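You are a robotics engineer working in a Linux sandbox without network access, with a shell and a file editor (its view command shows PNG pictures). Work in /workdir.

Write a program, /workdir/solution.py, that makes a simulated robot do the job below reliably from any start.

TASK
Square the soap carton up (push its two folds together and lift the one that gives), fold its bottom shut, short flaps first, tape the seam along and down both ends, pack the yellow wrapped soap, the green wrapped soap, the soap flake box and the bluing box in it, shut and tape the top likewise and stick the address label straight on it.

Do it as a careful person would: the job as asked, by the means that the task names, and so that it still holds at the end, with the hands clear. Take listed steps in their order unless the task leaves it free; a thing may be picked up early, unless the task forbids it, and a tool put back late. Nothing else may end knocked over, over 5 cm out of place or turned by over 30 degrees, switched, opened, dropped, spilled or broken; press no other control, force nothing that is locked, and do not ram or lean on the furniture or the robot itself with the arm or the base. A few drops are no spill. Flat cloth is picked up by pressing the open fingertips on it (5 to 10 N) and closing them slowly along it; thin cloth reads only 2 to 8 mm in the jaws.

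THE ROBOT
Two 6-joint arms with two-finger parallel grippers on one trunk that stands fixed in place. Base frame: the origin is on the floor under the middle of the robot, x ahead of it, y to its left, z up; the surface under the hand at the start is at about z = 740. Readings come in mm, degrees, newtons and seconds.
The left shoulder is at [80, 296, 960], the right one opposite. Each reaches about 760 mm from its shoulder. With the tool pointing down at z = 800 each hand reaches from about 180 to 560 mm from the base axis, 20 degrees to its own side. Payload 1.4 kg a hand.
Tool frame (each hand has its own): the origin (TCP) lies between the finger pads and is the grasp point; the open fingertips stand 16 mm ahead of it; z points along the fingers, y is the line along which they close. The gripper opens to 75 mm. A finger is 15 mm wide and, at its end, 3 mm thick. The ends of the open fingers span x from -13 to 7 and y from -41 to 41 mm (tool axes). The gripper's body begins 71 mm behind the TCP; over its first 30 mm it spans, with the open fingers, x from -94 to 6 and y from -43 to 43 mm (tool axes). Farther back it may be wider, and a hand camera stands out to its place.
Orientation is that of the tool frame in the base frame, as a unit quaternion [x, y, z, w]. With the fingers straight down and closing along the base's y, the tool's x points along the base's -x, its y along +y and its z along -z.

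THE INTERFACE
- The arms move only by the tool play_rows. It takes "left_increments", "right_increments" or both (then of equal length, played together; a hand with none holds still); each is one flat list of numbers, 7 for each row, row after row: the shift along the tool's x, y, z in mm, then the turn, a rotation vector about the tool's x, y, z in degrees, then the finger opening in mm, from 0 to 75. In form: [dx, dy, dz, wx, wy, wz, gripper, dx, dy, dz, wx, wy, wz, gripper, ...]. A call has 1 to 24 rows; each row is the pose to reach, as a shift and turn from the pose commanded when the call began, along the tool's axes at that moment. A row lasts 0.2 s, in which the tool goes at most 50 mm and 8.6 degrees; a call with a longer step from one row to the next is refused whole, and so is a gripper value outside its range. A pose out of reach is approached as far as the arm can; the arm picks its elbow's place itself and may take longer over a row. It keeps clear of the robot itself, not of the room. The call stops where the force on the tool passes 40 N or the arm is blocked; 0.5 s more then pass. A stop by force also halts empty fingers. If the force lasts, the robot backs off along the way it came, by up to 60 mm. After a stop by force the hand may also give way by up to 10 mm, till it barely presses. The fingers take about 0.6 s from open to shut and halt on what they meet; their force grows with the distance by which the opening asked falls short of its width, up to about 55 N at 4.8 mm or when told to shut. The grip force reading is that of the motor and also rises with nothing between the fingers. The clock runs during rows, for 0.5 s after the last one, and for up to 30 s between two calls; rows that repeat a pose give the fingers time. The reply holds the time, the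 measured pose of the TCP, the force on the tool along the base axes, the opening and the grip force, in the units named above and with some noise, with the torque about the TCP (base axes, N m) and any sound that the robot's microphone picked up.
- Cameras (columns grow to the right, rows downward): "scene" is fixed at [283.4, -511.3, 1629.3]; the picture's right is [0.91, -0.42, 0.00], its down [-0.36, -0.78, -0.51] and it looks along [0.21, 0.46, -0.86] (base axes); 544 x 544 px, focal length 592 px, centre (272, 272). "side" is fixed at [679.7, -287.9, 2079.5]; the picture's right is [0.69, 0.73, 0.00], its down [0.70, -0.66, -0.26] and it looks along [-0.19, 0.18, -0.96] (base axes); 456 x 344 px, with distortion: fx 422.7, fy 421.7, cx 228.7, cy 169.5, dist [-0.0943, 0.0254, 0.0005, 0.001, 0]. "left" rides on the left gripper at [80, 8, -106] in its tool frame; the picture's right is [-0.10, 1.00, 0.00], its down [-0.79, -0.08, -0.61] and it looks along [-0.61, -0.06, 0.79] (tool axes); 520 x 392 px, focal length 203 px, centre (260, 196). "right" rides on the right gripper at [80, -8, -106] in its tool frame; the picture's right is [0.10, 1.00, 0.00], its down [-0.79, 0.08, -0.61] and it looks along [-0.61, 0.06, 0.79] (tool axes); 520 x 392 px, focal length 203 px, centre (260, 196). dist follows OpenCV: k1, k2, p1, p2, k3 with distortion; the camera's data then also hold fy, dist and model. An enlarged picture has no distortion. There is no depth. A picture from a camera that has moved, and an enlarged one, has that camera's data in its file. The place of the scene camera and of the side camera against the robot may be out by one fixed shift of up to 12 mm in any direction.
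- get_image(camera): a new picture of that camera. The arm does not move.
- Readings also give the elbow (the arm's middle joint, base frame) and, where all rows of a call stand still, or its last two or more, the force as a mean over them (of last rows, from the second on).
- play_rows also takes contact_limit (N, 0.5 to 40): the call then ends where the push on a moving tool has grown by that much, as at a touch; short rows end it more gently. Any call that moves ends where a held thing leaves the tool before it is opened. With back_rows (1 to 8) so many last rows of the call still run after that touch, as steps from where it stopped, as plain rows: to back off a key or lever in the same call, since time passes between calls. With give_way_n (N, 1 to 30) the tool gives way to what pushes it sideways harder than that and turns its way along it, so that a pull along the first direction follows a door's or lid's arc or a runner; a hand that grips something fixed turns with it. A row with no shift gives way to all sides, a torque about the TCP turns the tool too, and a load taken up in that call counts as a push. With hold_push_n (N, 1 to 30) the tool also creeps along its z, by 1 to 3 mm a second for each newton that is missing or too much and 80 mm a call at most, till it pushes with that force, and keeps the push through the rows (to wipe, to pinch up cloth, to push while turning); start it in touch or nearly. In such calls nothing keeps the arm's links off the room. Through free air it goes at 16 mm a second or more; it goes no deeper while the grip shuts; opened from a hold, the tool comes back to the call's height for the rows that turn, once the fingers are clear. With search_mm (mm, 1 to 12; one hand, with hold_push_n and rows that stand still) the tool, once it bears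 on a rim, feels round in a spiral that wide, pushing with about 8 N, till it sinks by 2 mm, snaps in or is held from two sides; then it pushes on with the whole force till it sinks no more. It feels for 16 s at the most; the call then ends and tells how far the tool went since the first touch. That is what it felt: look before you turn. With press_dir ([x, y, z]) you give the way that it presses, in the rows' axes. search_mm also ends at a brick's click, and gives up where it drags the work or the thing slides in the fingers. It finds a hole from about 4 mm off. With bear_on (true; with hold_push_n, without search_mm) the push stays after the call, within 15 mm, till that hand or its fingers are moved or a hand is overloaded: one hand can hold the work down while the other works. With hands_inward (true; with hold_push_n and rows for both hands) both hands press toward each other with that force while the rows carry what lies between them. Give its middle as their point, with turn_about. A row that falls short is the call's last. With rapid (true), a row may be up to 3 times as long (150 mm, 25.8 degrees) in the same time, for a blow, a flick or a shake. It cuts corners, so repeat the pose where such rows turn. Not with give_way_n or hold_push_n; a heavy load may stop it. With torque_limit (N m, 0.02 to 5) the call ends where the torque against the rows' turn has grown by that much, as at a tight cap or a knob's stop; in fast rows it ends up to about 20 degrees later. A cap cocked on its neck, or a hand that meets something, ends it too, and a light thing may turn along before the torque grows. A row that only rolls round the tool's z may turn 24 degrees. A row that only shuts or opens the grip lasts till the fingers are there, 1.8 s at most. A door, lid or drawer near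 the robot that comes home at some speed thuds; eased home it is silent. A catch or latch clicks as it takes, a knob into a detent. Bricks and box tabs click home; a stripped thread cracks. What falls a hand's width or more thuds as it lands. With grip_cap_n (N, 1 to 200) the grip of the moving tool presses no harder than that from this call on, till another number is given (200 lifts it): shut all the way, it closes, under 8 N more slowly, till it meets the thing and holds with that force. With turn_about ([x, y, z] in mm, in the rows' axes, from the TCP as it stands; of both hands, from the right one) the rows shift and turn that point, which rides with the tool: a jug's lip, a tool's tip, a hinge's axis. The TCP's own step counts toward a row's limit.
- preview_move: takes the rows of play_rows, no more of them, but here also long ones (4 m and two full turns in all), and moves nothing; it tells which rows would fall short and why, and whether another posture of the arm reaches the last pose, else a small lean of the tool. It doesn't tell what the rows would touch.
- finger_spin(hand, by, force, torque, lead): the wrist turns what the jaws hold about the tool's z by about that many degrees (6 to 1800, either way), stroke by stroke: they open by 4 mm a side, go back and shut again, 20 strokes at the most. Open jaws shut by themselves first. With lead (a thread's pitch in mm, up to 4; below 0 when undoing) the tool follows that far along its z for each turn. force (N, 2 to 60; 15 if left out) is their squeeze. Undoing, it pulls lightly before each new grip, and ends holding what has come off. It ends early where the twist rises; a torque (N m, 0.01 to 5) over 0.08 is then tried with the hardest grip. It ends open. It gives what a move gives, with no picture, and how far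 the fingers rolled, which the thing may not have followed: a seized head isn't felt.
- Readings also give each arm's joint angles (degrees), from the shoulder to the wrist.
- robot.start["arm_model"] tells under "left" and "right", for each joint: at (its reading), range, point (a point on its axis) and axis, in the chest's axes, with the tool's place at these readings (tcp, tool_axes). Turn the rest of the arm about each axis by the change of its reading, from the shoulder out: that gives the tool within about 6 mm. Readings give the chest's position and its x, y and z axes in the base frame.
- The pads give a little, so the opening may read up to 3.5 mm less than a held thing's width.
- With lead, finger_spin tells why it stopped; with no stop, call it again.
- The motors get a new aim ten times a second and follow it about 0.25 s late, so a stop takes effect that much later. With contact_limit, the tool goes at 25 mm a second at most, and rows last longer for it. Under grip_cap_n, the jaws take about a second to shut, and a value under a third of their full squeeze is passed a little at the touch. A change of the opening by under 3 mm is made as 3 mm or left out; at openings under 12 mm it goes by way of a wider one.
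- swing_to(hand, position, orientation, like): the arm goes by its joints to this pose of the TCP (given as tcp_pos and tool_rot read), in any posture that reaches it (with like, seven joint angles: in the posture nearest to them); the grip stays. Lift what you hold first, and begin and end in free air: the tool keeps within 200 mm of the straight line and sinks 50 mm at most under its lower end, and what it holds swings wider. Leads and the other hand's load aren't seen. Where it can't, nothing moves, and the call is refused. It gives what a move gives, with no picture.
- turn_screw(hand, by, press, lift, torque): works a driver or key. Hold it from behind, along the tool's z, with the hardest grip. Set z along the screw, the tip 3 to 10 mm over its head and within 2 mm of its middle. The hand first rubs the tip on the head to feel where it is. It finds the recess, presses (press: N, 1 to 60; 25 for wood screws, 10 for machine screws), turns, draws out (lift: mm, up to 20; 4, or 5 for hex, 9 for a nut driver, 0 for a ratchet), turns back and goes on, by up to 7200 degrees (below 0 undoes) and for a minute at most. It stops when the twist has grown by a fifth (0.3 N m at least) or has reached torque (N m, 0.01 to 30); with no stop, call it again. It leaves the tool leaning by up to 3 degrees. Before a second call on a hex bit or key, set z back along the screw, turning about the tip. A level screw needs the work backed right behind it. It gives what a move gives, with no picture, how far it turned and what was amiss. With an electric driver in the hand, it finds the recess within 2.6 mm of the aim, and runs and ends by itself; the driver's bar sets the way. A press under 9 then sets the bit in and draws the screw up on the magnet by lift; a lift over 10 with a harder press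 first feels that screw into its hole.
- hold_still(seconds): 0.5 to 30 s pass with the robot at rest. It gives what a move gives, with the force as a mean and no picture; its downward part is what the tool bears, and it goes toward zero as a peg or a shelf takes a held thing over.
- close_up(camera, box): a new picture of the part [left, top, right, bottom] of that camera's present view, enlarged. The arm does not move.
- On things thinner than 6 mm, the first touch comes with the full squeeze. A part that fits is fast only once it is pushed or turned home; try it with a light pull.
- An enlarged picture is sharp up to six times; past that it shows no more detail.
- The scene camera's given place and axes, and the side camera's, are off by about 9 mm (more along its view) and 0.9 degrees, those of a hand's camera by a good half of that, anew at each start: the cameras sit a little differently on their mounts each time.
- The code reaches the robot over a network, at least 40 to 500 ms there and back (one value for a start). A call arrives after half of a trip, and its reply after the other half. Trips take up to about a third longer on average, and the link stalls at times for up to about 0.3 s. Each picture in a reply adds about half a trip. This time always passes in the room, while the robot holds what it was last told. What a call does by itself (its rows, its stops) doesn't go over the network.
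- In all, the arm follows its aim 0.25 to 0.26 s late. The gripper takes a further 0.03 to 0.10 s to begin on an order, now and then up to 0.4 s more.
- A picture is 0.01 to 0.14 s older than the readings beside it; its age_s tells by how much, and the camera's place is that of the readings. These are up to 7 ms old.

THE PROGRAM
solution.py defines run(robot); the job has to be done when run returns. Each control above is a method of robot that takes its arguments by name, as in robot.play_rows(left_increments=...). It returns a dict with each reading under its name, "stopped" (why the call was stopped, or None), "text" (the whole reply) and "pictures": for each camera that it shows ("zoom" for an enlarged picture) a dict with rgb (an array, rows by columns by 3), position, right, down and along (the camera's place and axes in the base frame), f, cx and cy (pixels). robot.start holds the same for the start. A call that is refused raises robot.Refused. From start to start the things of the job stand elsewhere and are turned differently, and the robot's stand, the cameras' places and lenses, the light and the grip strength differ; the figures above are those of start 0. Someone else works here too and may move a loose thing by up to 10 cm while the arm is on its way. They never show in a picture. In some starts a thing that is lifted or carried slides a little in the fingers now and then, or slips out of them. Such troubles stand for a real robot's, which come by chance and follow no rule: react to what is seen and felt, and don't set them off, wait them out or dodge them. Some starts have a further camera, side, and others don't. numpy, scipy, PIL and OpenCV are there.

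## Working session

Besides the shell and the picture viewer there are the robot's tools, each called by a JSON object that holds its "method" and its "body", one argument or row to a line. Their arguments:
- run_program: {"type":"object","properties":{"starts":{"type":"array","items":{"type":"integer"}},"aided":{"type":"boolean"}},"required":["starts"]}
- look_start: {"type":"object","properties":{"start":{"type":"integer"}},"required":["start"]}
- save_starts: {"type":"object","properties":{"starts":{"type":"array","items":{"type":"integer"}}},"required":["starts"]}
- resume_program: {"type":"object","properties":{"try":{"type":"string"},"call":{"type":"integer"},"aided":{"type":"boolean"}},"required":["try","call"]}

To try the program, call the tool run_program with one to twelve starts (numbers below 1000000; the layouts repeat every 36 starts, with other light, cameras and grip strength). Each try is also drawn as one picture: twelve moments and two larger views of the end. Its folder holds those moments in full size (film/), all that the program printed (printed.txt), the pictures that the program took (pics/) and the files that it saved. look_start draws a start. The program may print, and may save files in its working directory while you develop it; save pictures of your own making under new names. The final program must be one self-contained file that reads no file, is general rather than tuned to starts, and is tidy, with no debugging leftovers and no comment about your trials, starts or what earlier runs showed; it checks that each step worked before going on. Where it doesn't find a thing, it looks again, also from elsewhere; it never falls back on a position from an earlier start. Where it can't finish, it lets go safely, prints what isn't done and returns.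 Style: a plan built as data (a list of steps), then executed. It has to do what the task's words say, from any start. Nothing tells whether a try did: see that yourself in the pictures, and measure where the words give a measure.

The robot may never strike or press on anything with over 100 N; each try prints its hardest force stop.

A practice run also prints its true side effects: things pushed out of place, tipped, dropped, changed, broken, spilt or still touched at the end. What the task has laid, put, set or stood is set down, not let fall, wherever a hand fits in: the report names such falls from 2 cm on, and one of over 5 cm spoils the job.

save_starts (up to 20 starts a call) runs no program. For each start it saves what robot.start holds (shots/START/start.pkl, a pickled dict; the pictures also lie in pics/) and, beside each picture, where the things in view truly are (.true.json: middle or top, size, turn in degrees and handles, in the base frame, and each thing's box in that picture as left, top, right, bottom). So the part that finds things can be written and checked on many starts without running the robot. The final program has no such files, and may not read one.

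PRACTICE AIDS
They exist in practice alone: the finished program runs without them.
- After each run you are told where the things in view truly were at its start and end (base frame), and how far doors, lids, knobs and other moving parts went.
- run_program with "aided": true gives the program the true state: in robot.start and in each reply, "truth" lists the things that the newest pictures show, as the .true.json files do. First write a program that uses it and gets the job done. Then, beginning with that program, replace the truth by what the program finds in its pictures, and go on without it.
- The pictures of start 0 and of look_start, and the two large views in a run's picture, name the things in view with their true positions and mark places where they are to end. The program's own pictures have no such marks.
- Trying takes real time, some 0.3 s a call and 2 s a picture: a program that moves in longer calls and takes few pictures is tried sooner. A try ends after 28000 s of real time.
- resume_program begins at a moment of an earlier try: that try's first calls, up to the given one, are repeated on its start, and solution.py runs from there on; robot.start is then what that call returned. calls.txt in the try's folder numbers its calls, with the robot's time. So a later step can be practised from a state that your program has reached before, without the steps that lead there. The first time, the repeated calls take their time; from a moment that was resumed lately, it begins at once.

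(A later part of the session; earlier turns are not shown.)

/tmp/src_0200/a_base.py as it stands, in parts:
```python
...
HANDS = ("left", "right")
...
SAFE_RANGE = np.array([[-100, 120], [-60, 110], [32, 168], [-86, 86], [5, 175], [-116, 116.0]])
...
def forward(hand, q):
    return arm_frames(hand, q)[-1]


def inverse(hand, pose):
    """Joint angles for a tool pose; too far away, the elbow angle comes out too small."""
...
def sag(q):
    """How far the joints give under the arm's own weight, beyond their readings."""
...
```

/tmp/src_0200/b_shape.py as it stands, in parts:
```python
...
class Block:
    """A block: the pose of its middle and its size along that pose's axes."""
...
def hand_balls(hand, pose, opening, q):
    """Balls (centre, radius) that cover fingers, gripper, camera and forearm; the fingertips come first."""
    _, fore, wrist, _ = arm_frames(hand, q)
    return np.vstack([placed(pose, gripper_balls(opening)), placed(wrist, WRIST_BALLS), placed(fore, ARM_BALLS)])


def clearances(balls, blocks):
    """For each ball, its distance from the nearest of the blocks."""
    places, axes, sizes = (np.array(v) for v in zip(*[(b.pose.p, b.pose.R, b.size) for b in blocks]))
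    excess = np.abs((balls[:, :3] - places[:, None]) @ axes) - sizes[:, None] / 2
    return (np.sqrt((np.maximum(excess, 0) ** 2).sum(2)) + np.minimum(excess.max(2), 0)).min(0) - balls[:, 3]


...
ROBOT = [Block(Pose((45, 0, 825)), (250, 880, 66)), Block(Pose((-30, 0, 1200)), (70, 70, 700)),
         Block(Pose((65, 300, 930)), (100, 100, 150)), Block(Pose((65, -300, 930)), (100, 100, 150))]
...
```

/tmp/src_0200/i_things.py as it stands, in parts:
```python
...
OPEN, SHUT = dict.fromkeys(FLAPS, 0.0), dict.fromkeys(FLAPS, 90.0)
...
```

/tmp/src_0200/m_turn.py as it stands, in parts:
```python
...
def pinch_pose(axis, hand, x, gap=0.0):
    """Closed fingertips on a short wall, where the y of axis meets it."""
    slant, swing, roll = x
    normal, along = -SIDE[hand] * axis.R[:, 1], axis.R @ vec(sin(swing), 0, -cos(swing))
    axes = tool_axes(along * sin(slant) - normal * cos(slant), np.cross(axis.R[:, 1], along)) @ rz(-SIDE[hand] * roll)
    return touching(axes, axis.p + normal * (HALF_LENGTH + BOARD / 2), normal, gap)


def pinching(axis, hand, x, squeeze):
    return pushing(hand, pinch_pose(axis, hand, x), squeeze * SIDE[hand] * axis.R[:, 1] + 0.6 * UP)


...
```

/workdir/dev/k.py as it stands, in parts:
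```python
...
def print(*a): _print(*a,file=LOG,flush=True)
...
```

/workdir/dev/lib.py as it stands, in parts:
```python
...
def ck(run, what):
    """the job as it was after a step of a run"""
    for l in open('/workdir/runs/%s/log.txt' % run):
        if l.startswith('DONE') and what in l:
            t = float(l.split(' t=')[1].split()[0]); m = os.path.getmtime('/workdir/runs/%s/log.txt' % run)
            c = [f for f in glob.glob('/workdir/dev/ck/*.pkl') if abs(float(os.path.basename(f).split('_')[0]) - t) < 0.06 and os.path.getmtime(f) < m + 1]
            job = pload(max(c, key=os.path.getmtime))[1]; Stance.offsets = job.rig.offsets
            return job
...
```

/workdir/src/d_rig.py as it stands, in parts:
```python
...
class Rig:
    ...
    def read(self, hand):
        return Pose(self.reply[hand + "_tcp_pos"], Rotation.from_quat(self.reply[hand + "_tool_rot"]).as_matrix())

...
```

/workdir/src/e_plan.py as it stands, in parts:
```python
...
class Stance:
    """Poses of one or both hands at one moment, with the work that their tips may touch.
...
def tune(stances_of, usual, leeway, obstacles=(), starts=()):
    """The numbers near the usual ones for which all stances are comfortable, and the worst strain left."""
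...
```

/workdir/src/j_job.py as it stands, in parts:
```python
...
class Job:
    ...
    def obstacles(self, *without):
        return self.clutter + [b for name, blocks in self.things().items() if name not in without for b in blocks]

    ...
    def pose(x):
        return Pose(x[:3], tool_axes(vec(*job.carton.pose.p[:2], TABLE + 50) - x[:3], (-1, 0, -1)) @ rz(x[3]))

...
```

```bash
cd /workdir && export OMP_NUM_THREADS=1 OPENBLAS_NUM_THREADS=1 && (V=1 N=6 python3 dev/dry.py 0 32 2>&1 | grep -E "pinch |robot|layout" | cut -c1-330) & (cd /workdir; V=1 N=19 python3 dev/dry.py 30 2>&1 | grep -E "pinch |robot|layout|grip|work" | cut -c1-330); wait; grep -n "job.work\b" src/l_square.py | head; sed -n '/^def working_zone/,/^def draw_near/p' src/l_square.py
```

```text
  pinch left [ 52.   28.8 -18. ] 0.0
  pinch right [ 59.3  46.  -18.7] 0.5
layout 0 sim 128 s, 20 pics, cpu 10 s* 
   turn it bottom up: {'l~robot(16)@nd_up:101/carry:62/pinch_evenly:30': -17}
  pinch left [ 52.9  30.3 -18.3] 0.1
  pinch right [ 56.2  53.2 -17.9] 0.0
layout 32 sim 168 s, 22 pics, cpu 14 y* s* 
   turn it bottom up: {'l~robot(16)@nd_up:101/carry:62/pinch_evenly:30': -12}
places [ 370. -230.  740.] 4.0 route 3 work [ 396. -195.  740.] cost 20.6 7.1
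  pinch left [ 52.   31.1 -18. ] 0.0
  pinch right [ 61.9  42.6 -27.7] 2.4
  grip far [13.3 -0.1  0.5 73.5] 0.9
  grip near [ 6.5  0.2  0.9 73.5] 1.0
  pinch left [ 54.2  33.  -18.1] 0.2
  pinch right [ 59.  48. -18.] 0.1
  grip far [21.3 -2.2  0.9 66. ] 2.1
layout 30 sim 773 s, 115 pics, cpu 48 y* s* g s b 
   turn it bottom up: {'l~robot(16)@nd_up:101/carry:62/pinch_evenly:30': -1} 
   turn it upright: {'l~robot(16)@right:122/carry:62/pinch_evenly:30': -19}
47:    return squaring_zone(job.square_at) + working_zone(job.work) + [span(Pose(hand_over_spot(job)), (-55, 55), (-55, 55), (0, 50))]
74:    job.work = min((Pose((x, y, TABLE), rz(35)) for x in range(385, 441, 11) for y in range(-215, -140, 10)), key=work_cost)
91:    log('places', job.square_at.p, heading(job.square_at.R[:, 0]), 'route', len(job.route), 'work', job.work.p, 'cost %.1f %.1f' % (cost, work_cost(job.work)))  # DEV
def working_zone(work):
    return [span(work, (-150, 130), (-135, 135), (0, 250))]


def needed_room(job):
    """The space to be kept free; its last block is for handing goods over."""
    return squaring_zone(job.square_at) + working_zone(job.work) + [span(Pose(hand_over_spot(job)), (-55, 55), (-55, 55), (0, 50))]


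def drag_routes(start, goal):
    back = Pose((goal.p[0], *start.p[1:]), start.R)
    return [[start, goal], [start, back, goal], [start, Pose(back.p, goal.R), goal], [start, Pose(goal.p, start.R), goal]]


def drag_zone(route):
    return [flat_block(a.towards(b, share)) for a, b in zip(route, route[1:]) for share in (0.25, 0.5, 0.75, 1)]


def choose_places(job):
    """Where to square the carton, how to draw it there and where to work on it: in easy reach,
    clear of the feeder and the gun, and with few goods in the way."""
    rig, things, start = job.rig, job.things(), job.carton.front()
    fixed = np.vstack([block.dots() for block in things["feeder"] + things["gun"]])
    goods = [good.dots() for good in job.goods.values()]
    room_now = np.minimum(clearances(fixed, [flat_block(start)]) - 1, 15)

    def crowding(zone, wanted):
        return np.max(wanted - clearances(fixed, zone), initial=0) + 1.5 * sum(clearances(g, zone).min() < 12 for g in goods)

    def work_cost(work):
        off_table = max(0, job.table.near + 135 - work.p[0])
        return crowding(working_zone(work), 22) + math.dist(work.p[:2], (420, -175)) / 8 + off_table / 3

    job.work = min((Pose((x, y, TABLE), rz(35)) for x in range(385, 441, 11) for y in range(-215, -140, 10)), key=work_cost)
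    options = []
    for x, y, yaw in itertools.product(range(370, 441, 14), range(-246, -60, 16), (0, 4, 8)):
        front = Pose((x, y, TABLE), rz(yaw))
        cost = crowding(squaring_zone(front), 15) + max(0, job.table.near + 90 - x) + math.dist((x, y), (400, -170)) / 40
        options.append((cost, front))
    best = np.inf, None, None
    for cost, front in sorted(options, key=lambda option: option[0]):
        if cost > best[0]:
            break
        pressed = {"left": at_fold("left", front, 122, 0, RAMP, (-20, -12)), "right": at_fold("right", front, -286, 36, 0, (22, 0))}
        rooms = [rig.room(h, pose) for h, pose in pressed.items()] + [corner_spin(rig, front)[1]]
        cost += max(0, 10 - min(rooms)) * 1.5
        for route in drag_routes(start, front):
            best = min(best, (cost + crowding(drag_zone(route), room_now) + len(route) / 3, front, route), key=lambda b: b[0])
    cost, job.square_at, job.route = best
    job.zone = drag_zone(job.route) + needed_room(job)
    log('places', job.square_at.p, heading(job.square_at.R[:, 0]), 'route', len(job.route), 'work', job.work.p, 'cost %.1f %.1f' % (cost, work_cost(job.work)))  # DEV


def in_way(job, name):
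    return clearances(job.goods[name].dots(), job.zone[:-1]).min() < 8


def make_room(job):
    """Sets aside the goods that lie where the carton and the hands will need room."""
    choose_places(job)
    for _ in range(len(GOODS) + 2):
        names = [name for name in GOODS if in_way(job, name)]
        if not names:
            return
        shift_good(job, min(names, key=lambda name: PickPlan(job, name, "left").strain), False)
    raise Trouble("goods still lie in the way")


def gather_goods(job):
    """While the carton is still flat, fetches the goods that would be hard to reach beside the standing one."""
    job.zone, upright = needed_room(job), at_work(job, SHUT)
    for name in sorted(GOODS, key=lambda name: math.dist(job.goods[name].pose.p, arm_base("left"))):
        def hard():
            return in_way(job, name) or PickPlan(job, name, "left", carton=upright).strain > EASY

        if hard() and loosen(job, name) < FEASIBLE and hard() or in_way(job, name):
            shift_good(job, name, False)


def drag_plan(job, route):
    """For each hand, its pose on the flat carton as a function of the carton's place and of a gap."""
    presses = {}
    for hand, middle in (("left", 25), ("right", -175)):
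        def press(x, front, gap=0.0, middle=middle):
            point = front((limited(x[0], 105), middle + limited(x[1], 80), 11))
            return touching(leaning(front, *x[2:]), point, UP, gap)

        def stances(x):
            pressed = [Stance({hand: pushing(hand, press(x, front), (-2, 0, -7))}, commanded=True) for front in route[1:]]
            return pressed + [Stance({hand: press(x, front, gap)}, [span(front, (-137, 137), (-292, 122), (0, 10))])
                              for front in route for gap in (0, 35)]

        usual = (-10, 30, -5, 18, 0) if hand == "left" else (-10, 0, 0, -8, 0)
        x, left = tune(stances, usual, (40, 35, 12, 12, 30), job.obstacles("carton"), [(-70, 110, -30, -35 * SIDE[hand], 0)])
        log('  drag', hand, x, round(left, 1))  # DEV
        presses[hand] = functools.partial(press, x)
    return presses


def flat_off(job, place):
    """How far the flat carton lies from a place; once it has opened, that no longer counts."""
    return np.dot(job.carton.front().gap(place), (1, 4)) * (job.carton.wall < 10)


def draw_near(job):
```

```bash
cd /workdir && export OMP_NUM_THREADS=1 OPENBLAS_NUM_THREADS=1 && cat > /tmp/t3.py <<'EOF'
exec(open('/workdir/dev/lib.py').read())
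def log(*a): pass
class Done(Exception): pass
def carry(job, stages_of, result):
    squeeze = 6.4 if result.lower == SHUT else 4.8
    stages = stages_of(job.carton.pose); axes=[a for s in stages for a in s]
    keys = [(axes[0], 25), (axes[-1], 25), (axes[0], 0)] + [(stage[-1], 0) for stage in stages]
    out=[]
    for hand in HANDS:
        def stances(x):
            at_walls = [Stance({hand: pinch_pose(axis, hand, x, gap)}, [Block(axis, (330, 247, 330))]) for axis, gap in keys]
            return at_walls + [Stance({hand: pinching(axis, hand, x, 0.8 * squeeze)}, commanded=True) for axis, _ in keys[2:]]
        x, left = tune(stances, (52, 40, -18), (8, 25, 4), job.obstacles("carton"))
        cs=[]; rooms=[]
        for a in axes:
            q=inverse(hand,pinching(a,hand,x,squeeze))-job.rig.offsets[hand]; q=q-sag(q)
            rooms.append(np.minimum(q-SAFE_RANGE[:,0],SAFE_RANGE[:,1]-q).min())
            cs.append(clearances(hand_balls(hand,forward(hand,q),0,q),ROBOT).min())
        out.append('%s %s left %.0f clear %.0f@%d room %.0f'%(hand[0],np.round(x).astype(int),left,min(cs),np.argmin(cs),min(rooms)))
    print('   ',job.carton.pose.p[:2].round(),*out); raise Done
for s in range(123,135):
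    print(s)
    for what,f in (('square the carton up',stand_up),('tape the bottom',turn_upright)):
        job=ck('074_start%d'%s,what)
        if job:
            try: f(job)
            except Done: pass
EOF
python3 /tmp/t3.py
```

```text
123
    [ 398. -107.] l [ 52  40 -18] left 0 clear 42@0 room 24 r [ 60  45 -20] left 1 clear 24@0 room 9
    [ 398. -160.] l [ 52  37 -18] left 0 clear 65@0 room 14 r [ 57  46 -18] left 0 clear 153@6 room 6
124
    [ 395. -169.] l [ 52  37 -18] left 0 clear 28@0 room 27 r [ 56  54 -18] left 0 clear 34@0 room 7
    [ 432. -152.] l [ 53  38 -18] left 0 clear 58@0 room 19 r [ 59  44 -18] left 0 clear 154@6 room 6
125
    [ 376. -186.] l [ 51  32 -18] left 0 clear 33@0 room 28 r [ 61  43 -24] left 2 clear 20@0 room 10
    [ 410. -172.] l [ 52  35 -18] left 0 clear 53@0 room 21 r [ 57  47 -18] left 0 clear 154@6 room 8
126
    [ 402. -195.] l [ 52  40 -18] left 0 clear 43@0 room 30 r [ 56  54 -18] left 0 clear 31@0 room 10
    [ 414. -149.] l [ 49  35 -17] left 0 clear 51@0 room 12 r [ 58  46 -18] left 0 clear 155@6 room 8
127
    [ 442. -200.] l [ 52  40 -18] left 0 clear 80@0 room 31 r [ 56  54 -18] left 0 clear 52@0 room 7
128
    [ 407. -149.] l [ 52  40 -18] left 0 clear 49@0 room 29 r [ 59  52 -19] left 1 clear 32@0 room 10
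129
    [ 379. -136.] l [ 51  33 -18] left 0 clear 41@0 room 24 r [ 59  47 -17] left 1 clear 30@0 room 13
    [ 404. -182.] l [ 52  37 -18] left 0 clear 67@0 room 13 r [ 57  48 -18] left 0 clear 154@6 room 10
130
    [404. -87.] l [ 52  37 -18] left 0 clear 27@0 room 21 r [ 59  50 -18] left 0 clear 49@0 room 7
    [ 429. -133.] l [ 49  36 -17] left 0 clear 56@0 room 13 r [ 59  51 -18] left 0 clear 153@6 room 7
131
    [ 398. -228.] l [ 52  40 -18] left 0 clear 43@0 room 26 r [ 56  53 -18] left 0 clear 35@0 room 12
    [ 405. -156.] l [ 49  36 -17] left 0 clear 60@0 room 9 r [ 57  46 -18] left 0 clear 154@6 room 9
132
    [ 399. -151.] l [ 52  40 -18] left 0 clear 36@0 room 31 r [ 56  53 -18] left 0 clear 38@0 room 12
    [ 413. -171.] l [ 52  31 -18] left 0 clear 55@0 room 21 r [ 57  46 -18] left 0 clear 155@6 room 8
133
    [ 447. -193.] l [ 52  40 -18] left 0 clear 77@0 room 28 r [ 59  52 -18] left 0 clear 64@0 room 7
    [ 443. -181.] l [ 52  40 -18] left 0 clear 68@0 room 20 r [ 59  49 -18] left 0 clear 152@5 room 4
134
    [ 387. -186.] l [ 52  40 -18] left 0 clear 39@0 room 27 r [ 60  44 -22] left 1 clear 34@0 room 14
    [ 412. -180.] l [ 52  37 -18] left 0 clear 59@0 room 15 r [ 57  48 -18] left 0 clear 155@6 room 11
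```

```bash
cd /workdir && W=200 dev/lg 074 132 "DONE 10" | head -30
```

```text
DONE 10 tape the bottom call 249 t=469.4 real 885 cpu 131
--- 11 turn it upright
 pinch left [52.2 37.3 -18.1] 0.0
 pinch right [57.3 46.1 -18 ] 0.2
STOP ["left hand out of reach, approached as far as the arm can: row 3 (row 3: the arm would meet the robot's body; short by 9.0 mm and 3.0 degrees)"]
TROUBLE turn it upright stopped: left hand out of reach, approached as far as the arm can: row 3 [('turn_upright', 2110), ('carry', 2047), ('approach', 1458), ('travel', 1342), ('travel', 829), ('foll
 l t=478 p [299.8 -47.4 851.2] err [0 0 0] [0 0 0] F [0.1 1.2 2.4] op 0.0 room 26
 r t=478 p [496 -313.3 854.7] err [2.5 -1.2 5 ] [0.5 -0.6 -0.2] F [-3.8 2.2 0.9] op 0.0 room 20
 v0488_carton m=0.35 slr [413.5 -171.2 876.5] 37.1 moved 1 0.9 err [-0.2 -0.5 0.5] -0.7 TRUE [413.7 -170.7 876 ] yaw 37.7 top [0 0 -100] walls 88.8 {'bb': 91, 'fb': 91, 'ft': 1, 'lb': 102, 'rb': 102}
 pinch left [52.3 37.4 -18.1] 0.0
 pinch right [57.3 46.1 -18 ] 0.2
STOP ["left hand out of reach, approached as far as the arm can: row 3 (row 3: the arm would meet the robot's body; short by 10.0 mm and 3.0 degrees)"]
TROUBLE turn it upright stopped: left hand out of reach, approached as far as the arm can: row 3 [('turn_upright', 2110), ('carry', 2047), ('approach', 1458), ('travel', 1342), ('travel', 829), ('foll
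 l t=498 p [303.7 -45.4 850.9] err [0 0 0] [0 0 0] F [0.8 -1 1.6] op 0.0 room 28
 r t=498 p [493 -313.7 854.9] err [0.9 -0.4 5.2] [0.5 -0.9 -0.2] F [-3.8 1.6 0.4] op 0.0 room 22
 v0508_carton m=0.35 slr [412.8 -171.2 876.5] 37.7 moved 1 0.6 err [-1 -0.5 0.5] -0.1 TRUE [413.7 -170.7 876 ] yaw 37.7 top [0 0 -100] walls 88.8 {'bb': 91, 'fb': 91, 'ft': 1, 'lb': 102, 'rb': 102}
 pinch left [52.2 37.4 -18.1] 0.0
 pinch right [57.3 46.1 -18 ] 0.2
STOP ["left hand out of reach, approached as far as the arm can: row 3 (row 3: the arm would meet the robot's body; short by 9.0 mm and 3.0 degrees)"]
TROUBLE turn it upright stopped: left hand out of reach, approached as far as the arm can: row 3 [('turn_upright', 2110), ('carry', 2047), ('approach', 1458), ('travel', 1342), ('travel', 829), ('foll
 l t=518 p [301.2 -47.2 852 ] err [0 0 0] [0 0 0] F [1.6 -1 2 ] op 0.0 room 27
 r t=518 p [493.9 -310.9 852.7] err [1.1 1.6 3 ] [0.4 -1.1 -0.1] F [-4 2.1 0.1] op 0.0 room 21
 v0528_carton m=0.35 slr [413.5 -171.2 876.5] 37.1 moved 1 0.6 err [-0.2 -0.5 0.5] -0.7 TRUE [413.7 -170.7 876 ] yaw 37.7 top [0 0 -100] walls 88.8 {'bb': 91, 'fb': 91, 'ft': 1, 'lb': 102, 'rb': 102}
 pinch left [52.3 37.4 -18.1] 0.0
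 pinch right [57.3 46.1 -18 ] 0.2
STOP ["left hand out of reach, approached as far as the arm can: row 3 (row 3: the arm would meet the robot's body; short by 8.0 mm and 3.0 degrees)"]
TROUBLE turn it upright stopped: left hand out of reach, approached as far as the arm can: row 3 [('turn_upright', 2110), ('carry', 2047), ('approach', 1458), ('travel', 1342), ('travel', 829), ('foll
 l t=538 p [302.4 -47.8 851 ] err [0 0 0] [0 0 0] F [0.1 0.6 3.5] op 0.0 room 28
 r t=538 p [492.3 -313.9 853.3] err [0.2 -0.7 3.6] [0.5 -1 -0.3] F [-4.6 1.4 0.8] op 0.0 room 22
 v0548_carton m=0.35 slr [412.8 -170.5 876.5] 37.7 moved 1 0.6 err [-1 0.2 0.5] -0.1 TRUE [413.7 -170.7 876 ] yaw 37.7 top [0 0 -100] walls 88.8 {'bb': 91, 'fb': 91, 'ft': 1, 'lb': 102, 'rb': 102}
```

{"method": "run_program", "body": {
  "starts": [108,135,136,138,139,140,141,142,131,134,127,125],
  "aided": true
}}

```text
start 108: the program ran to its end; ended at 1052 s after 651 calls; force stops 0; side effects: none; picture: runs/075_start108/film.png
truly, at the start (base frame, mm): soap carton middle [400.0, -65.0, 742.0], turned -90.0 degrees; wrapped soap middle [345.0, 318.0, 759.0], turned -5.0 degrees; soap carton inside top [355.0, -65.0, 828.0], turned -90.0 degrees; wrapped soap middle [252.0, 228.0, 759.0], turned -19.0 degrees; soap flake box middle [425.0, 140.0, 759.0], turned 0.0 degrees; bluing box middle [449.0, 272.0, 756.0], turned -96.0 degrees; address label middle [545.0, 195.0, 815.0], turned -90.0 degrees; soap carton left bottom flap middle [310.0, -30.0, 749.0], turned to 0.0 degrees (shut 90.0, open 0.0); soap carton front bottom flap middle [306.0, -65.0, 742.0], turned to 0.0 degrees (shut 90.0, open 0.0); soap carton left wall middle [400.0, -30.0, 749.0], turned to 2.0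 degrees (shut 90.0, open 0.0); soap carton back bottom flap middle [306.0, -235.0, 752.0], turned to 0.0 degrees (shut 90.0, open 0.0); soap carton left top flap middle [490.0, -30.0, 749.0], turned to 0.0 degrees (shut 90.0, open 0.0); soap carton front top flap middle [494.0, -65.0, 742.0], turned to 0.0 degrees (shut 90.0, open 0.0); soap carton back wall middle [400.0, -235.0, 752.0], turned to 178.0 degrees (shut 90.0, open 0.0); soap carton right bottom flap middle [310.0, -270.0, 745.0], turned to -0.0 degrees (shut 90.0, open 0.0); soap carton right wall middle [400.0, -270.0, 745.0], turned to 2.0 degrees (shut 90.0, open 0.0)
truly, at the end (base frame, mm): soap carton middle [491.0, -146.0, 792.0], turned -62.0 degrees; wrapped soap middle [456.0, -188.0, 765.0], turned 118.0 degrees; soap carton inside top [414.0, -187.0, 748.0], turned -62.0 degrees; wrapped soap middle [393.0, -222.0, 765.0], turned 118.0 degrees; soap flake box middle [455.0, -188.0, 803.0], turned 118.0 degrees; bluing box middle [389.0, -221.0, 800.0], turned -61.0 degrees; address label middle [384.0, -210.0, 845.0], turned -151.0 degrees; soap carton back wall middle [341.0, -234.0, 792.0], turned to 92.3 degrees (shut 90.0, open 0.0); soap carton back top flap middle [379.0, -214.0, 843.0], turned to 90.2 degrees (shut 90.0, open 0.0); soap carton right top flap middle [452.0, -260.0, 839.0], turned to 89.9 degrees (shut 90.0, open 0.0); red tape gun middle [400.0, -490.0, 769.0], turned 10.0 degrees; soap carton right wall middle [474.0, -297.0, 792.0], turned to 87.7 degrees (shut 90.0, open 0.0); soap carton back bottom flap middle [379.0, -214.0, 742.0], turned to 90.0 degrees (shut 90.0, open 0.0); soap carton left top flap middle [379.0, -119.0, 828.0], turned to 104.8 degrees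 (shut 90.0, open 0.0); soap carton front top flap middle [453.0, -166.0, 843.0], turned to 90.1 degrees (shut 90.0, open 0.0); soap carton left wall middle [358.0, -83.0, 792.0], turned to 87.7 degrees (shut 90.0, open 0.0)
truly, parts that move: soap carton left bottom flap turns from 90 (shut) to 0 (open) degrees: 0 at the start, 0 to 172 on the way, 97.5 at the end; soap carton front bottom flap turns from 90 (shut) to 0 (open) degrees: 0 at the start, 0 to 90.6 on the way, 90 at the end; soap carton left wall turns from 90 (shut) to 0 (open) degrees: 2 at the start, 2 to 135 on the way, 87.7 at the end; soap carton back bottom flap turns from 90 (shut) to 0 (open) degrees: 0 at the start, -0.7 to 90.5 on the way, 90 at the end; soap carton left top flap turns from 90 (shut) to 0 (open) degrees: 0 at the start, 0 to 172 on the way, 104.8 at the end; soap carton front top flap turns from 90 (shut) to 0 (open) degrees: 0 at the start, -11.6 to 90.2 on the way, 90.1 at the end; soap carton back wall turns from 90 (shut) to 0 (open) degrees: 178 at the start, 45 to 178 on the way, 92.3 at the end; soap carton right bottom flap turns from 90 (shut) to 0 (open) degrees: -0 at the start, -0 to 172 on the way, 89.7 at the end
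The carton is packed, taped and labelled.

start 135: the program ran to its end; ended at 1158 s after 719 calls; force stops 0; side effects: none; picture: runs/075_start135/film.png
truly, at the start (base frame, mm): soap carton middle [450.0, -165.0, 742.0], turned -90.0 degrees; wrapped soap middle [334.0, 88.0, 759.0], turned 53.0 degrees; soap carton inside top [405.0, -165.0, 828.0], turned -90.0 degrees; wrapped soap middle [441.0, 214.0, 759.0], turned -88.0 degrees; soap flake box middle [475.0, 40.0, 759.0], turned 0.0 degrees; bluing box middle [470.0, 125.0, 756.0], turned 0.0 degrees; address label middle [595.0, 95.0, 815.0], turned -90.0 degrees; soap carton left bottom flap middle [360.0, -130.0, 749.0], turned to 0.0 degrees (shut 90.0, open 0.0); soap carton front bottom flap middle [356.0, -165.0, 742.0], turned to 0.0 degrees (shut 90.0, open 0.0); soap carton left wall middle [450.0, -130.0, 749.0], turned to 2.0 degrees (shut 90.0, open 0.0); soap carton back bottom flap middle [356.0, -335.0, 752.0], turned to 0.0 degrees (shut 90.0, open 0.0); soap carton left top flap middle [540.0, -130.0, 749.0], turned to 0.0 degrees (shut 90.0, open 0.0); soap carton right bottom flap middle [360.0, -370.0, 745.0], turned to -0.0 degrees (shut 90.0, open 0.0); soap carton front top flap middle [544.0, -165.0, 742.0], turned to 0.0 degrees (shut 90.0, open 0.0); soap carton back wall middle [450.0, -335.0, 752.0], turned to 178.0 degrees (shut 90.0, open 0.0); soap carton right wall middle [450.0, -370.0, 745.0], turned to 2.0 degrees (shut 90.0, open 0.0)
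truly, at the end (base frame, mm): soap carton middle [471.0, -130.0, 792.0], turned -45.0 degrees; wrapped soap middle [448.0, -180.0, 765.0], turned -44.0 degrees; soap carton inside top [410.0, -191.0, 748.0], turned -45.0 degrees; wrapped soap middle [395.0, -231.0, 765.0], turned 136.0 degrees; soap flake box middle [454.0, -181.0, 803.0], turned 135.0 degrees; bluing box middle [400.0, -228.0, 800.0], turned -43.0 degrees; address label middle [385.0, -224.0, 845.0], turned -135.0 degrees; soap carton back top flap middle [381.0, -224.0, 843.0], turned to 90.2 degrees (shut 90.0, open 0.0); soap carton back wall middle [351.0, -255.0, 792.0], turned to 91.0 degrees (shut 90.0, open 0.0); soap carton right top flap middle [466.0, -248.0, 839.0], turned to 89.9 degrees (shut 90.0, open 0.0); soap carton left top flap middle [355.0, -136.0, 828.0], turned to 104.4 degrees (shut 90.0, open 0.0); soap carton back bottom flap middle [381.0, -224.0, 742.0], turned to 90.0 degrees (shut 90.0, open 0.0); soap carton front top flap middle [441.0, -161.0, 843.0], turned to 90.2 degrees (shut 90.0, open 0.0); soap carton right wall middle [497.0, -279.0, 792.0], turned to 89.0 degrees (shut 90.0, open 0.0); soap carton left wall middle [325.0, -107.0, 792.0], turned to 89.0 degrees (shut 90.0, open 0.0); soap carton left bottom flap middle [356.0, -136.0, 751.0], turned to 97.5 degrees (shut 90.0, open 0.0)
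truly, parts that move: soap carton left bottom flap turns from 90 (shut) to 0 (open) degrees: 0 at the start, 0 to 172 on the way, 97.5 at the end; soap carton front bottom flap turns from 90 (shut) to 0 (open) degrees: 0 at the start, -0.7 to 90.8 on the way, 90 at the end; soap carton left wall turns from 90 (shut) to 0 (open) degrees: 2 at the start, 2 to 134.3 on the way, 89 at the end; soap carton back bottom flap turns from 90 (shut) to 0 (open) degrees: 0 at the start, -2.5 to 90.5 on the way, 90 at the end; soap carton left top flap turns from 90 (shut) to 0 (open) degrees: 0 at the start, 0 to 172 on the way, 104.4 at the end; soap carton right bottom flap turns from 90 (shut) to 0 (open) degrees: -0 at the start, -0 to 172 on the way, 89.7 at the end; soap carton front top flap turns from 90 (shut) to 0 (open) degrees: 0 at the start, 0 to 90.3 on the way, 90.2 at the end; soap carton back wall turns from 90 (shut) to 0 (open) degrees: 178 at the start, 45.7 to 178 on the way, 91 at the end
pack the yellow wrapped soap: stopped: stopped in row 4 (right hand): the held thing left the tool; the commanded pose is now the measured one
pack the bluing box: the fingers missed the bluing box
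tape the top: the long flaps do not go down
The carton is packed, taped and labelled.

start 136: the program ran to its end; ended at 1223 s after 720 calls; force stops 0; side effects: none; picture: runs/075_start136/film.png
truly, at the start (base frame, mm): soap carton middle [385.0, -211.0, 742.0], turned -108.0 degrees; wrapped soap middle [422.0, 85.0, 759.0], turned 168.0 degrees; soap carton inside top [343.0, -198.0, 828.0], turned -108.0 degrees; wrapped soap middle [302.0, 114.0, 759.0], turned -125.0 degrees; soap flake box middle [454.0, -6.0, 759.0], turned -24.0 degrees; bluing box middle [432.0, 264.0, 756.0], turned -29.0 degrees; address label middle [588.0, 57.0, 815.0], turned -109.0 degrees; soap carton left bottom flap middle [310.0, -151.0, 749.0], turned to 0.0 degrees (shut 90.0, open 0.0); soap carton front bottom flap middle [296.0, -183.0, 742.0], turned to 0.0 degrees (shut 90.0, open 0.0); soap carton left wall middle [396.0, -178.0, 749.0], turned to 2.0 degrees (shut 90.0, open 0.0); soap carton back bottom flap middle [244.0, -345.0, 752.0], turned to 0.0 degrees (shut 90.0, open 0.0); soap carton left top flap middle [482.0, -205.0, 749.0], turned to 0.0 degrees (shut 90.0, open 0.0); soap carton front top flap middle [475.0, -240.0, 742.0], turned to 0.0 degrees (shut 90.0, open 0.0); soap carton back wall middle [334.0, -373.0, 752.0], turned to 178.0 degrees (shut 90.0, open 0.0); soap carton right bottom flap middle [237.0, -379.0, 745.0], turned to -0.0 degrees (shut 90.0, open 0.0); label feeder middle [613.0, 49.0, 777.0], turned -109.0 degrees
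truly, at the end (base frame, mm): soap carton middle [458.0, -125.0, 792.0], turned -49.0 degrees; wrapped soap middle [431.0, -176.0, 765.0], turned 131.0 degrees; soap carton inside top [393.0, -183.0, 748.0], turned -49.0 degrees; wrapped soap middle [378.0, -221.0, 765.0], turned 132.0 degrees; soap flake box middle [431.0, -172.0, 803.0], turned 132.0 degrees; bluing box middle [378.0, -221.0, 800.0], turned 133.0 degrees; address label middle [369.0, -213.0, 845.0], turned -139.0 degrees; soap carton back top flap middle [363.0, -214.0, 843.0], turned to 90.1 degrees (shut 90.0, open 0.0); soap carton back wall middle [331.0, -243.0, 792.0], turned to 91.4 degrees (shut 90.0, open 0.0); soap carton right top flap middle [446.0, -244.0, 839.0], turned to 89.9 degrees (shut 90.0, open 0.0); soap carton left top flap middle [342.0, -123.0, 828.0], turned to 104.7 degrees (shut 90.0, open 0.0); soap carton back bottom flap middle [363.0, -214.0, 742.0], turned to 90.0 degrees (shut 90.0, open 0.0); soap carton front top flap middle [426.0, -154.0, 843.0], turned to 90.1 degrees (shut 90.0, open 0.0); soap carton right wall middle [475.0, -276.0, 792.0], turned to 88.6 degrees (shut 90.0, open 0.0); soap carton left wall middle [314.0, -93.0, 792.0], turned to 88.6 degrees (shut 90.0, open 0.0); soap carton left bottom flap middle [343.0, -124.0, 752.0], turned to 97.8 degrees (shut 90.0, open 0.0)
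truly, parts that move: soap carton left bottom flap turns from 90 (shut) to 0 (open) degrees: 0 at the start, 0 to 172 on the way, 97.8 at the end; soap carton front bottom flap turns from 90 (shut) to 0 (open) degrees: 0 at the start, -1.2 to 90.7 on the way, 90 at the end; soap carton left wall turns from 90 (shut) to 0 (open) degrees: 2 at the start, 2 to 134.7 on the way, 88.6 at the end; soap carton back bottom flap turns from 90 (shut) to 0 (open) degrees: 0 at the start, -2.5 to 90.7 on the way, 90 at the end; soap carton left top flap turns from 90 (shut) to 0 (open) degrees: 0 at the start, 0 to 172 on the way, 104.7 at the end; soap carton front top flap turns from 90 (shut) to 0 (open) degrees: 0 at the start, -0.7 to 90.3 on the way, 90.1 at the end; soap carton back wall turns from 90 (shut) to 0 (open) degrees: 178 at the start, 45.3 to 178 on the way, 91.4 at the end; soap carton right bottom flap turns from 90 (shut) to 0 (open) degrees: -0 at the start, -0 to 172 on the way, 89.7 at the end
tape the top: the tape does not run the whole way
The carton is packed, taped and labelled.

start 138: the program ran to its end; ended at 1176 s after 689 calls; force stops 0; side effects: none; picture: runs/075_start138/film.png
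truly, at the start (base frame, mm): wrapped soap middle [278.0, -85.0, 759.0], turned -43.0 degrees; soap carton inside top [431.0, -264.0, 828.0], turned -78.0 degrees; wrapped soap middle [295.0, 50.0, 759.0], turned -78.0 degrees; soap flake box middle [429.0, -65.0, 759.0], turned 13.0 degrees; bluing box middle [405.0, 139.0, 756.0], turned 107.0 degrees; address label middle [564.0, -49.0, 815.0], turned -87.0 degrees; soap carton left bottom flap middle [379.0, -240.0, 749.0], turned to 0.0 degrees (shut 90.0, open 0.0); soap carton front bottom flap middle [383.0, -275.0, 742.0], turned to 0.0 degrees (shut 90.0, open 0.0); soap carton left wall middle [467.0, -221.0, 749.0], turned to 2.0 degrees (shut 90.0, open 0.0); soap carton left top flap middle [555.0, -202.0, 749.0], turned to 0.0 degrees (shut 90.0, open 0.0); soap carton back bottom flap middle [419.0, -441.0, 752.0], turned to 0.0 degrees (shut 90.0, open 0.0); soap carton front top flap middle [566.0, -235.0, 742.0], turned to 0.0 degrees (shut 90.0, open 0.0); label feeder middle [590.0, -47.0, 777.0], turned -87.0 degrees; soap carton back wall middle [510.0, -421.0, 752.0], turned to 178.0 degrees (shut 90.0, open 0.0); soap carton right bottom flap middle [430.0, -474.0, 745.0], turned to -0.0 degrees (shut 90.0, open 0.0); soap carton right wall middle [518.0, -456.0, 745.0], turned to 2.0 degrees (shut 90.0, open 0.0)
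truly, at the end (base frame, mm): soap carton middle [458.0, -167.0, 792.0], turned -52.0 degrees; wrapped soap middle [431.0, -217.0, 765.0], turned -50.0 degrees; wrapped soap middle [376.0, -255.0, 765.0], turned 127.0 degrees; soap flake box middle [432.0, -215.0, 803.0], turned -53.0 degrees; bluing box middle [374.0, -256.0, 800.0], turned -51.0 degrees; address label middle [361.0, -250.0, 845.0], turned -142.0 degrees; soap carton back top flap middle [358.0, -251.0, 843.0], turned to 90.2 degrees (shut 90.0, open 0.0); soap carton back wall middle [324.0, -278.0, 792.0], turned to 91.6 degrees (shut 90.0, open 0.0); soap carton right top flap middle [439.0, -285.0, 839.0], turned to 89.9 degrees (shut 90.0, open 0.0); soap carton left top flap middle [343.0, -159.0, 828.0], turned to 104.7 degrees (shut 90.0, open 0.0); soap carton back bottom flap middle [358.0, -251.0, 742.0], turned to 90.0 degrees (shut 90.0, open 0.0); soap carton front top flap middle [424.0, -194.0, 843.0], turned to 90.2 degrees (shut 90.0, open 0.0); soap carton right wall middle [466.0, -319.0, 792.0], turned to 88.4 degrees (shut 90.0, open 0.0); soap carton left wall middle [316.0, -127.0, 792.0], turned to 88.4 degrees (shut 90.0, open 0.0); soap carton left bottom flap middle [343.0, -160.0, 751.0], turned to 97.8 degrees (shut 90.0, open 0.0); soap carton front bottom flap middle [424.0, -194.0, 742.0], turned to 90.0 degrees (shut 90.0, open 0.0)
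truly, parts that move: soap carton left bottom flap turns from 90 (shut) to 0 (open) degrees: 0 at the start, 0 to 172 on the way, 97.8 at the end; soap carton front bottom flap turns from 90 (shut) to 0 (open) degrees: 0 at the start, -1.2 to 90.7 on the way, 90 at the end; soap carton left wall turns from 90 (shut) to 0 (open) degrees: 2 at the start, 2 to 135 on the way, 88.4 at the end; soap carton left top flap turns from 90 (shut) to 0 (open) degrees: 0 at the start, 0 to 172 on the way, 104.7 at the end; soap carton back bottom flap turns from 90 (shut) to 0 (open) degrees: 0 at the start, -4.5 to 90.6 on the way, 90 at the end; soap carton front top flap turns from 90 (shut) to 0 (open) degrees: 0 at the start, -1.8 to 90.3 on the way, 90.2 at the end; soap carton back wall turns from 90 (shut) to 0 (open) degrees: 178 at the start, 45 to 178 on the way, 91.6 at the end; soap carton right bottom flap turns from 90 (shut) to 0 (open) degrees: -0 at the start, -0 to 172 on the way, 89.7 at the end
fold the top's near long flap: the near flap has sprung back
tape the top: a long flap has escaped the fingers
tape the top: a long flap has escaped the fingers
The carton is packed, taped and labelled.

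start 139: the program ran to its end; ended at 1550 s after 904 calls; force stops 0; side effects: none; picture: runs/075_start139/film.png
truly, at the start (base frame, mm): soap carton middle [483.0, -200.0, 742.0], turned -97.0 degrees; wrapped soap middle [311.0, -117.0, 759.0], turned 95.0 degrees; soap carton inside top [438.0, -194.0, 828.0], turned -97.0 degrees; wrapped soap middle [337.0, 41.0, 759.0], turned 91.0 degrees; soap flake box middle [489.0, 37.0, 759.0], turned 156.0 degrees; bluing box middle [478.0, 153.0, 756.0], turned -113.0 degrees; address label middle [630.0, 57.0, 815.0], turned -83.0 degrees; soap carton left bottom flap middle [397.0, -154.0, 749.0], turned to 0.0 degrees (shut 90.0, open 0.0); soap carton front bottom flap middle [389.0, -189.0, 742.0], turned to 0.0 degrees (shut 90.0, open 0.0); soap carton left wall middle [487.0, -165.0, 749.0], turned to 2.0 degrees (shut 90.0, open 0.0); soap carton back bottom flap middle [369.0, -357.0, 752.0], turned to 0.0 degrees (shut 90.0, open 0.0); soap carton back wall middle [462.0, -368.0, 752.0], turned to 178.0 degrees (shut 90.0, open 0.0); soap carton left top flap middle [576.0, -176.0, 749.0], turned to 0.0 degrees (shut 90.0, open 0.0); soap carton right bottom flap middle [369.0, -393.0, 745.0], turned to -0.0 degrees (shut 90.0, open 0.0); soap carton front top flap middle [576.0, -211.0, 742.0], turned to 0.0 degrees (shut 90.0, open 0.0); soap carton right wall middle [458.0, -404.0, 745.0], turned to 2.0 degrees (shut 90.0, open 0.0)
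truly, at the end (base frame, mm): soap carton middle [491.0, -147.0, 792.0], turned -57.0 degrees; wrapped soap middle [459.0, -196.0, 765.0], turned 124.0 degrees; soap carton inside top [418.0, -195.0, 748.0], turned -57.0 degrees; wrapped soap middle [402.0, -230.0, 765.0], turned -56.0 degrees; soap flake box middle [459.0, -187.0, 803.0], turned -54.0 degrees; bluing box middle [400.0, -228.0, 800.0], turned 126.0 degrees; address label middle [630.0, 57.0, 815.0], turned -83.0 degrees; soap carton back top flap middle [347.0, -248.0, 886.0], turned to -2.9 degrees (shut 90.0, open 0.0); soap carton back wall middle [349.0, -247.0, 792.0], turned to 92.1 degrees (shut 90.0, open 0.0); soap carton right top flap middle [462.0, -264.0, 842.0], turned to 85.9 degrees (shut 90.0, open 0.0); soap carton back bottom flap middle [385.0, -224.0, 742.0], turned to 90.0 degrees (shut 90.0, open 0.0); soap carton left top flap middle [377.0, -129.0, 828.0], turned to 104.3 degrees (shut 90.0, open 0.0); soap carton right wall middle [487.0, -299.0, 792.0], turned to 87.9 degrees (shut 90.0, open 0.0); soap carton front top flap middle [462.0, -166.0, 870.0], turned to 51.8 degrees (shut 90.0, open 0.0); soap carton left wall middle [353.0, -95.0, 792.0], turned to 87.9 degrees (shut 90.0, open 0.0); soap carton left bottom flap middle [378.0, -130.0, 751.0], turned to 97.2 degrees (shut 90.0, open 0.0)
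truly, parts that move: soap carton left bottom flap turns from 90 (shut) to 0 (open) degrees: 0 at the start, 0 to 172 on the way, 97.2 at the end; soap carton front bottom flap turns from 90 (shut) to 0 (open) degrees: 0 at the start, -0.7 to 90.6 on the way, 90 at the end; soap carton left wall turns from 90 (shut) to 0 (open) degrees: 2 at the start, 2 to 135 on the way, 87.9 at the end; soap carton back bottom flap turns from 90 (shut) to 0 (open) degrees: 0 at the start, -5.4 to 90.5 on the way, 90 at the end; soap carton back wall turns from 90 (shut) to 0 (open) degrees: 178 at the start, 45 to 178 on the way, 92.1 at the end; soap carton left top flap turns from 90 (shut) to 0 (open) degrees: 0 at the start, 0 to 172 on the way, 104.3 at the end; soap carton right bottom flap turns from 90 (shut) to 0 (open) degrees: -0 at the start, -0 to 172 on the way, 89.7 at the end; soap carton front top flap turns from 90 (shut) to 0 (open) degrees: 0 at the start, -2.4 to 90.3 on the way, 51.8 at the end
tape the bottom: a long flap has escaped the fingers
tape the bottom: a long flap has escaped the fingers
tape the bottom: the tape does not run the whole way
tape the top: the carton is not to be seen as it should stand
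look again: the carton is not to be seen as it should stand
tape the top: the tape does not run the whole way
look again: the carton is not to be seen as it should stand
tape the top: the tape does not run the whole way
dev: stopped

start 140: the program ran to its end; ended at 1264 s after 724 calls; force stops 0; side effects: none; picture: runs/075_start140/film.png
truly, at the start (base frame, mm): wrapped soap middle [354.0, -13.0, 759.0], turned 168.0 degrees; soap carton inside top [330.0, -249.0, 828.0], turned -82.0 degrees; wrapped soap middle [352.0, 115.0, 759.0], turned -130.0 degrees; soap flake box middle [501.0, 27.0, 759.0], turned 16.0 degrees; bluing box middle [500.0, 157.0, 756.0], turned 164.0 degrees; address label middle [626.0, 37.0, 815.0], turned -100.0 degrees; soap carton left wall middle [369.0, -208.0, 749.0], turned to 2.0 degrees (shut 90.0, open 0.0); soap carton left bottom flap middle [280.0, -220.0, 749.0], turned to 0.0 degrees (shut 90.0, open 0.0); soap carton front bottom flap middle [282.0, -256.0, 742.0], turned to 0.0 degrees (shut 90.0, open 0.0); soap carton left top flap middle [458.0, -195.0, 749.0], turned to 0.0 degrees (shut 90.0, open 0.0); soap carton front top flap middle [467.0, -229.0, 742.0], turned to 0.0 degrees (shut 90.0, open 0.0); soap carton back wall middle [399.0, -410.0, 752.0], turned to 178.0 degrees (shut 90.0, open 0.0); soap carton back bottom flap middle [306.0, -424.0, 752.0], turned to 0.0 degrees (shut 90.0, open 0.0); soap carton back top flap middle [492.0, -397.0, 752.0], turned to 0.0 degrees (shut 90.0, open 0.0); soap carton right wall middle [404.0, -445.0, 745.0], turned to 2.0 degrees (shut 90.0, open 0.0); soap carton right bottom flap middle [315.0, -458.0, 745.0], turned to -0.0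 degrees (shut 90.0, open 0.0)
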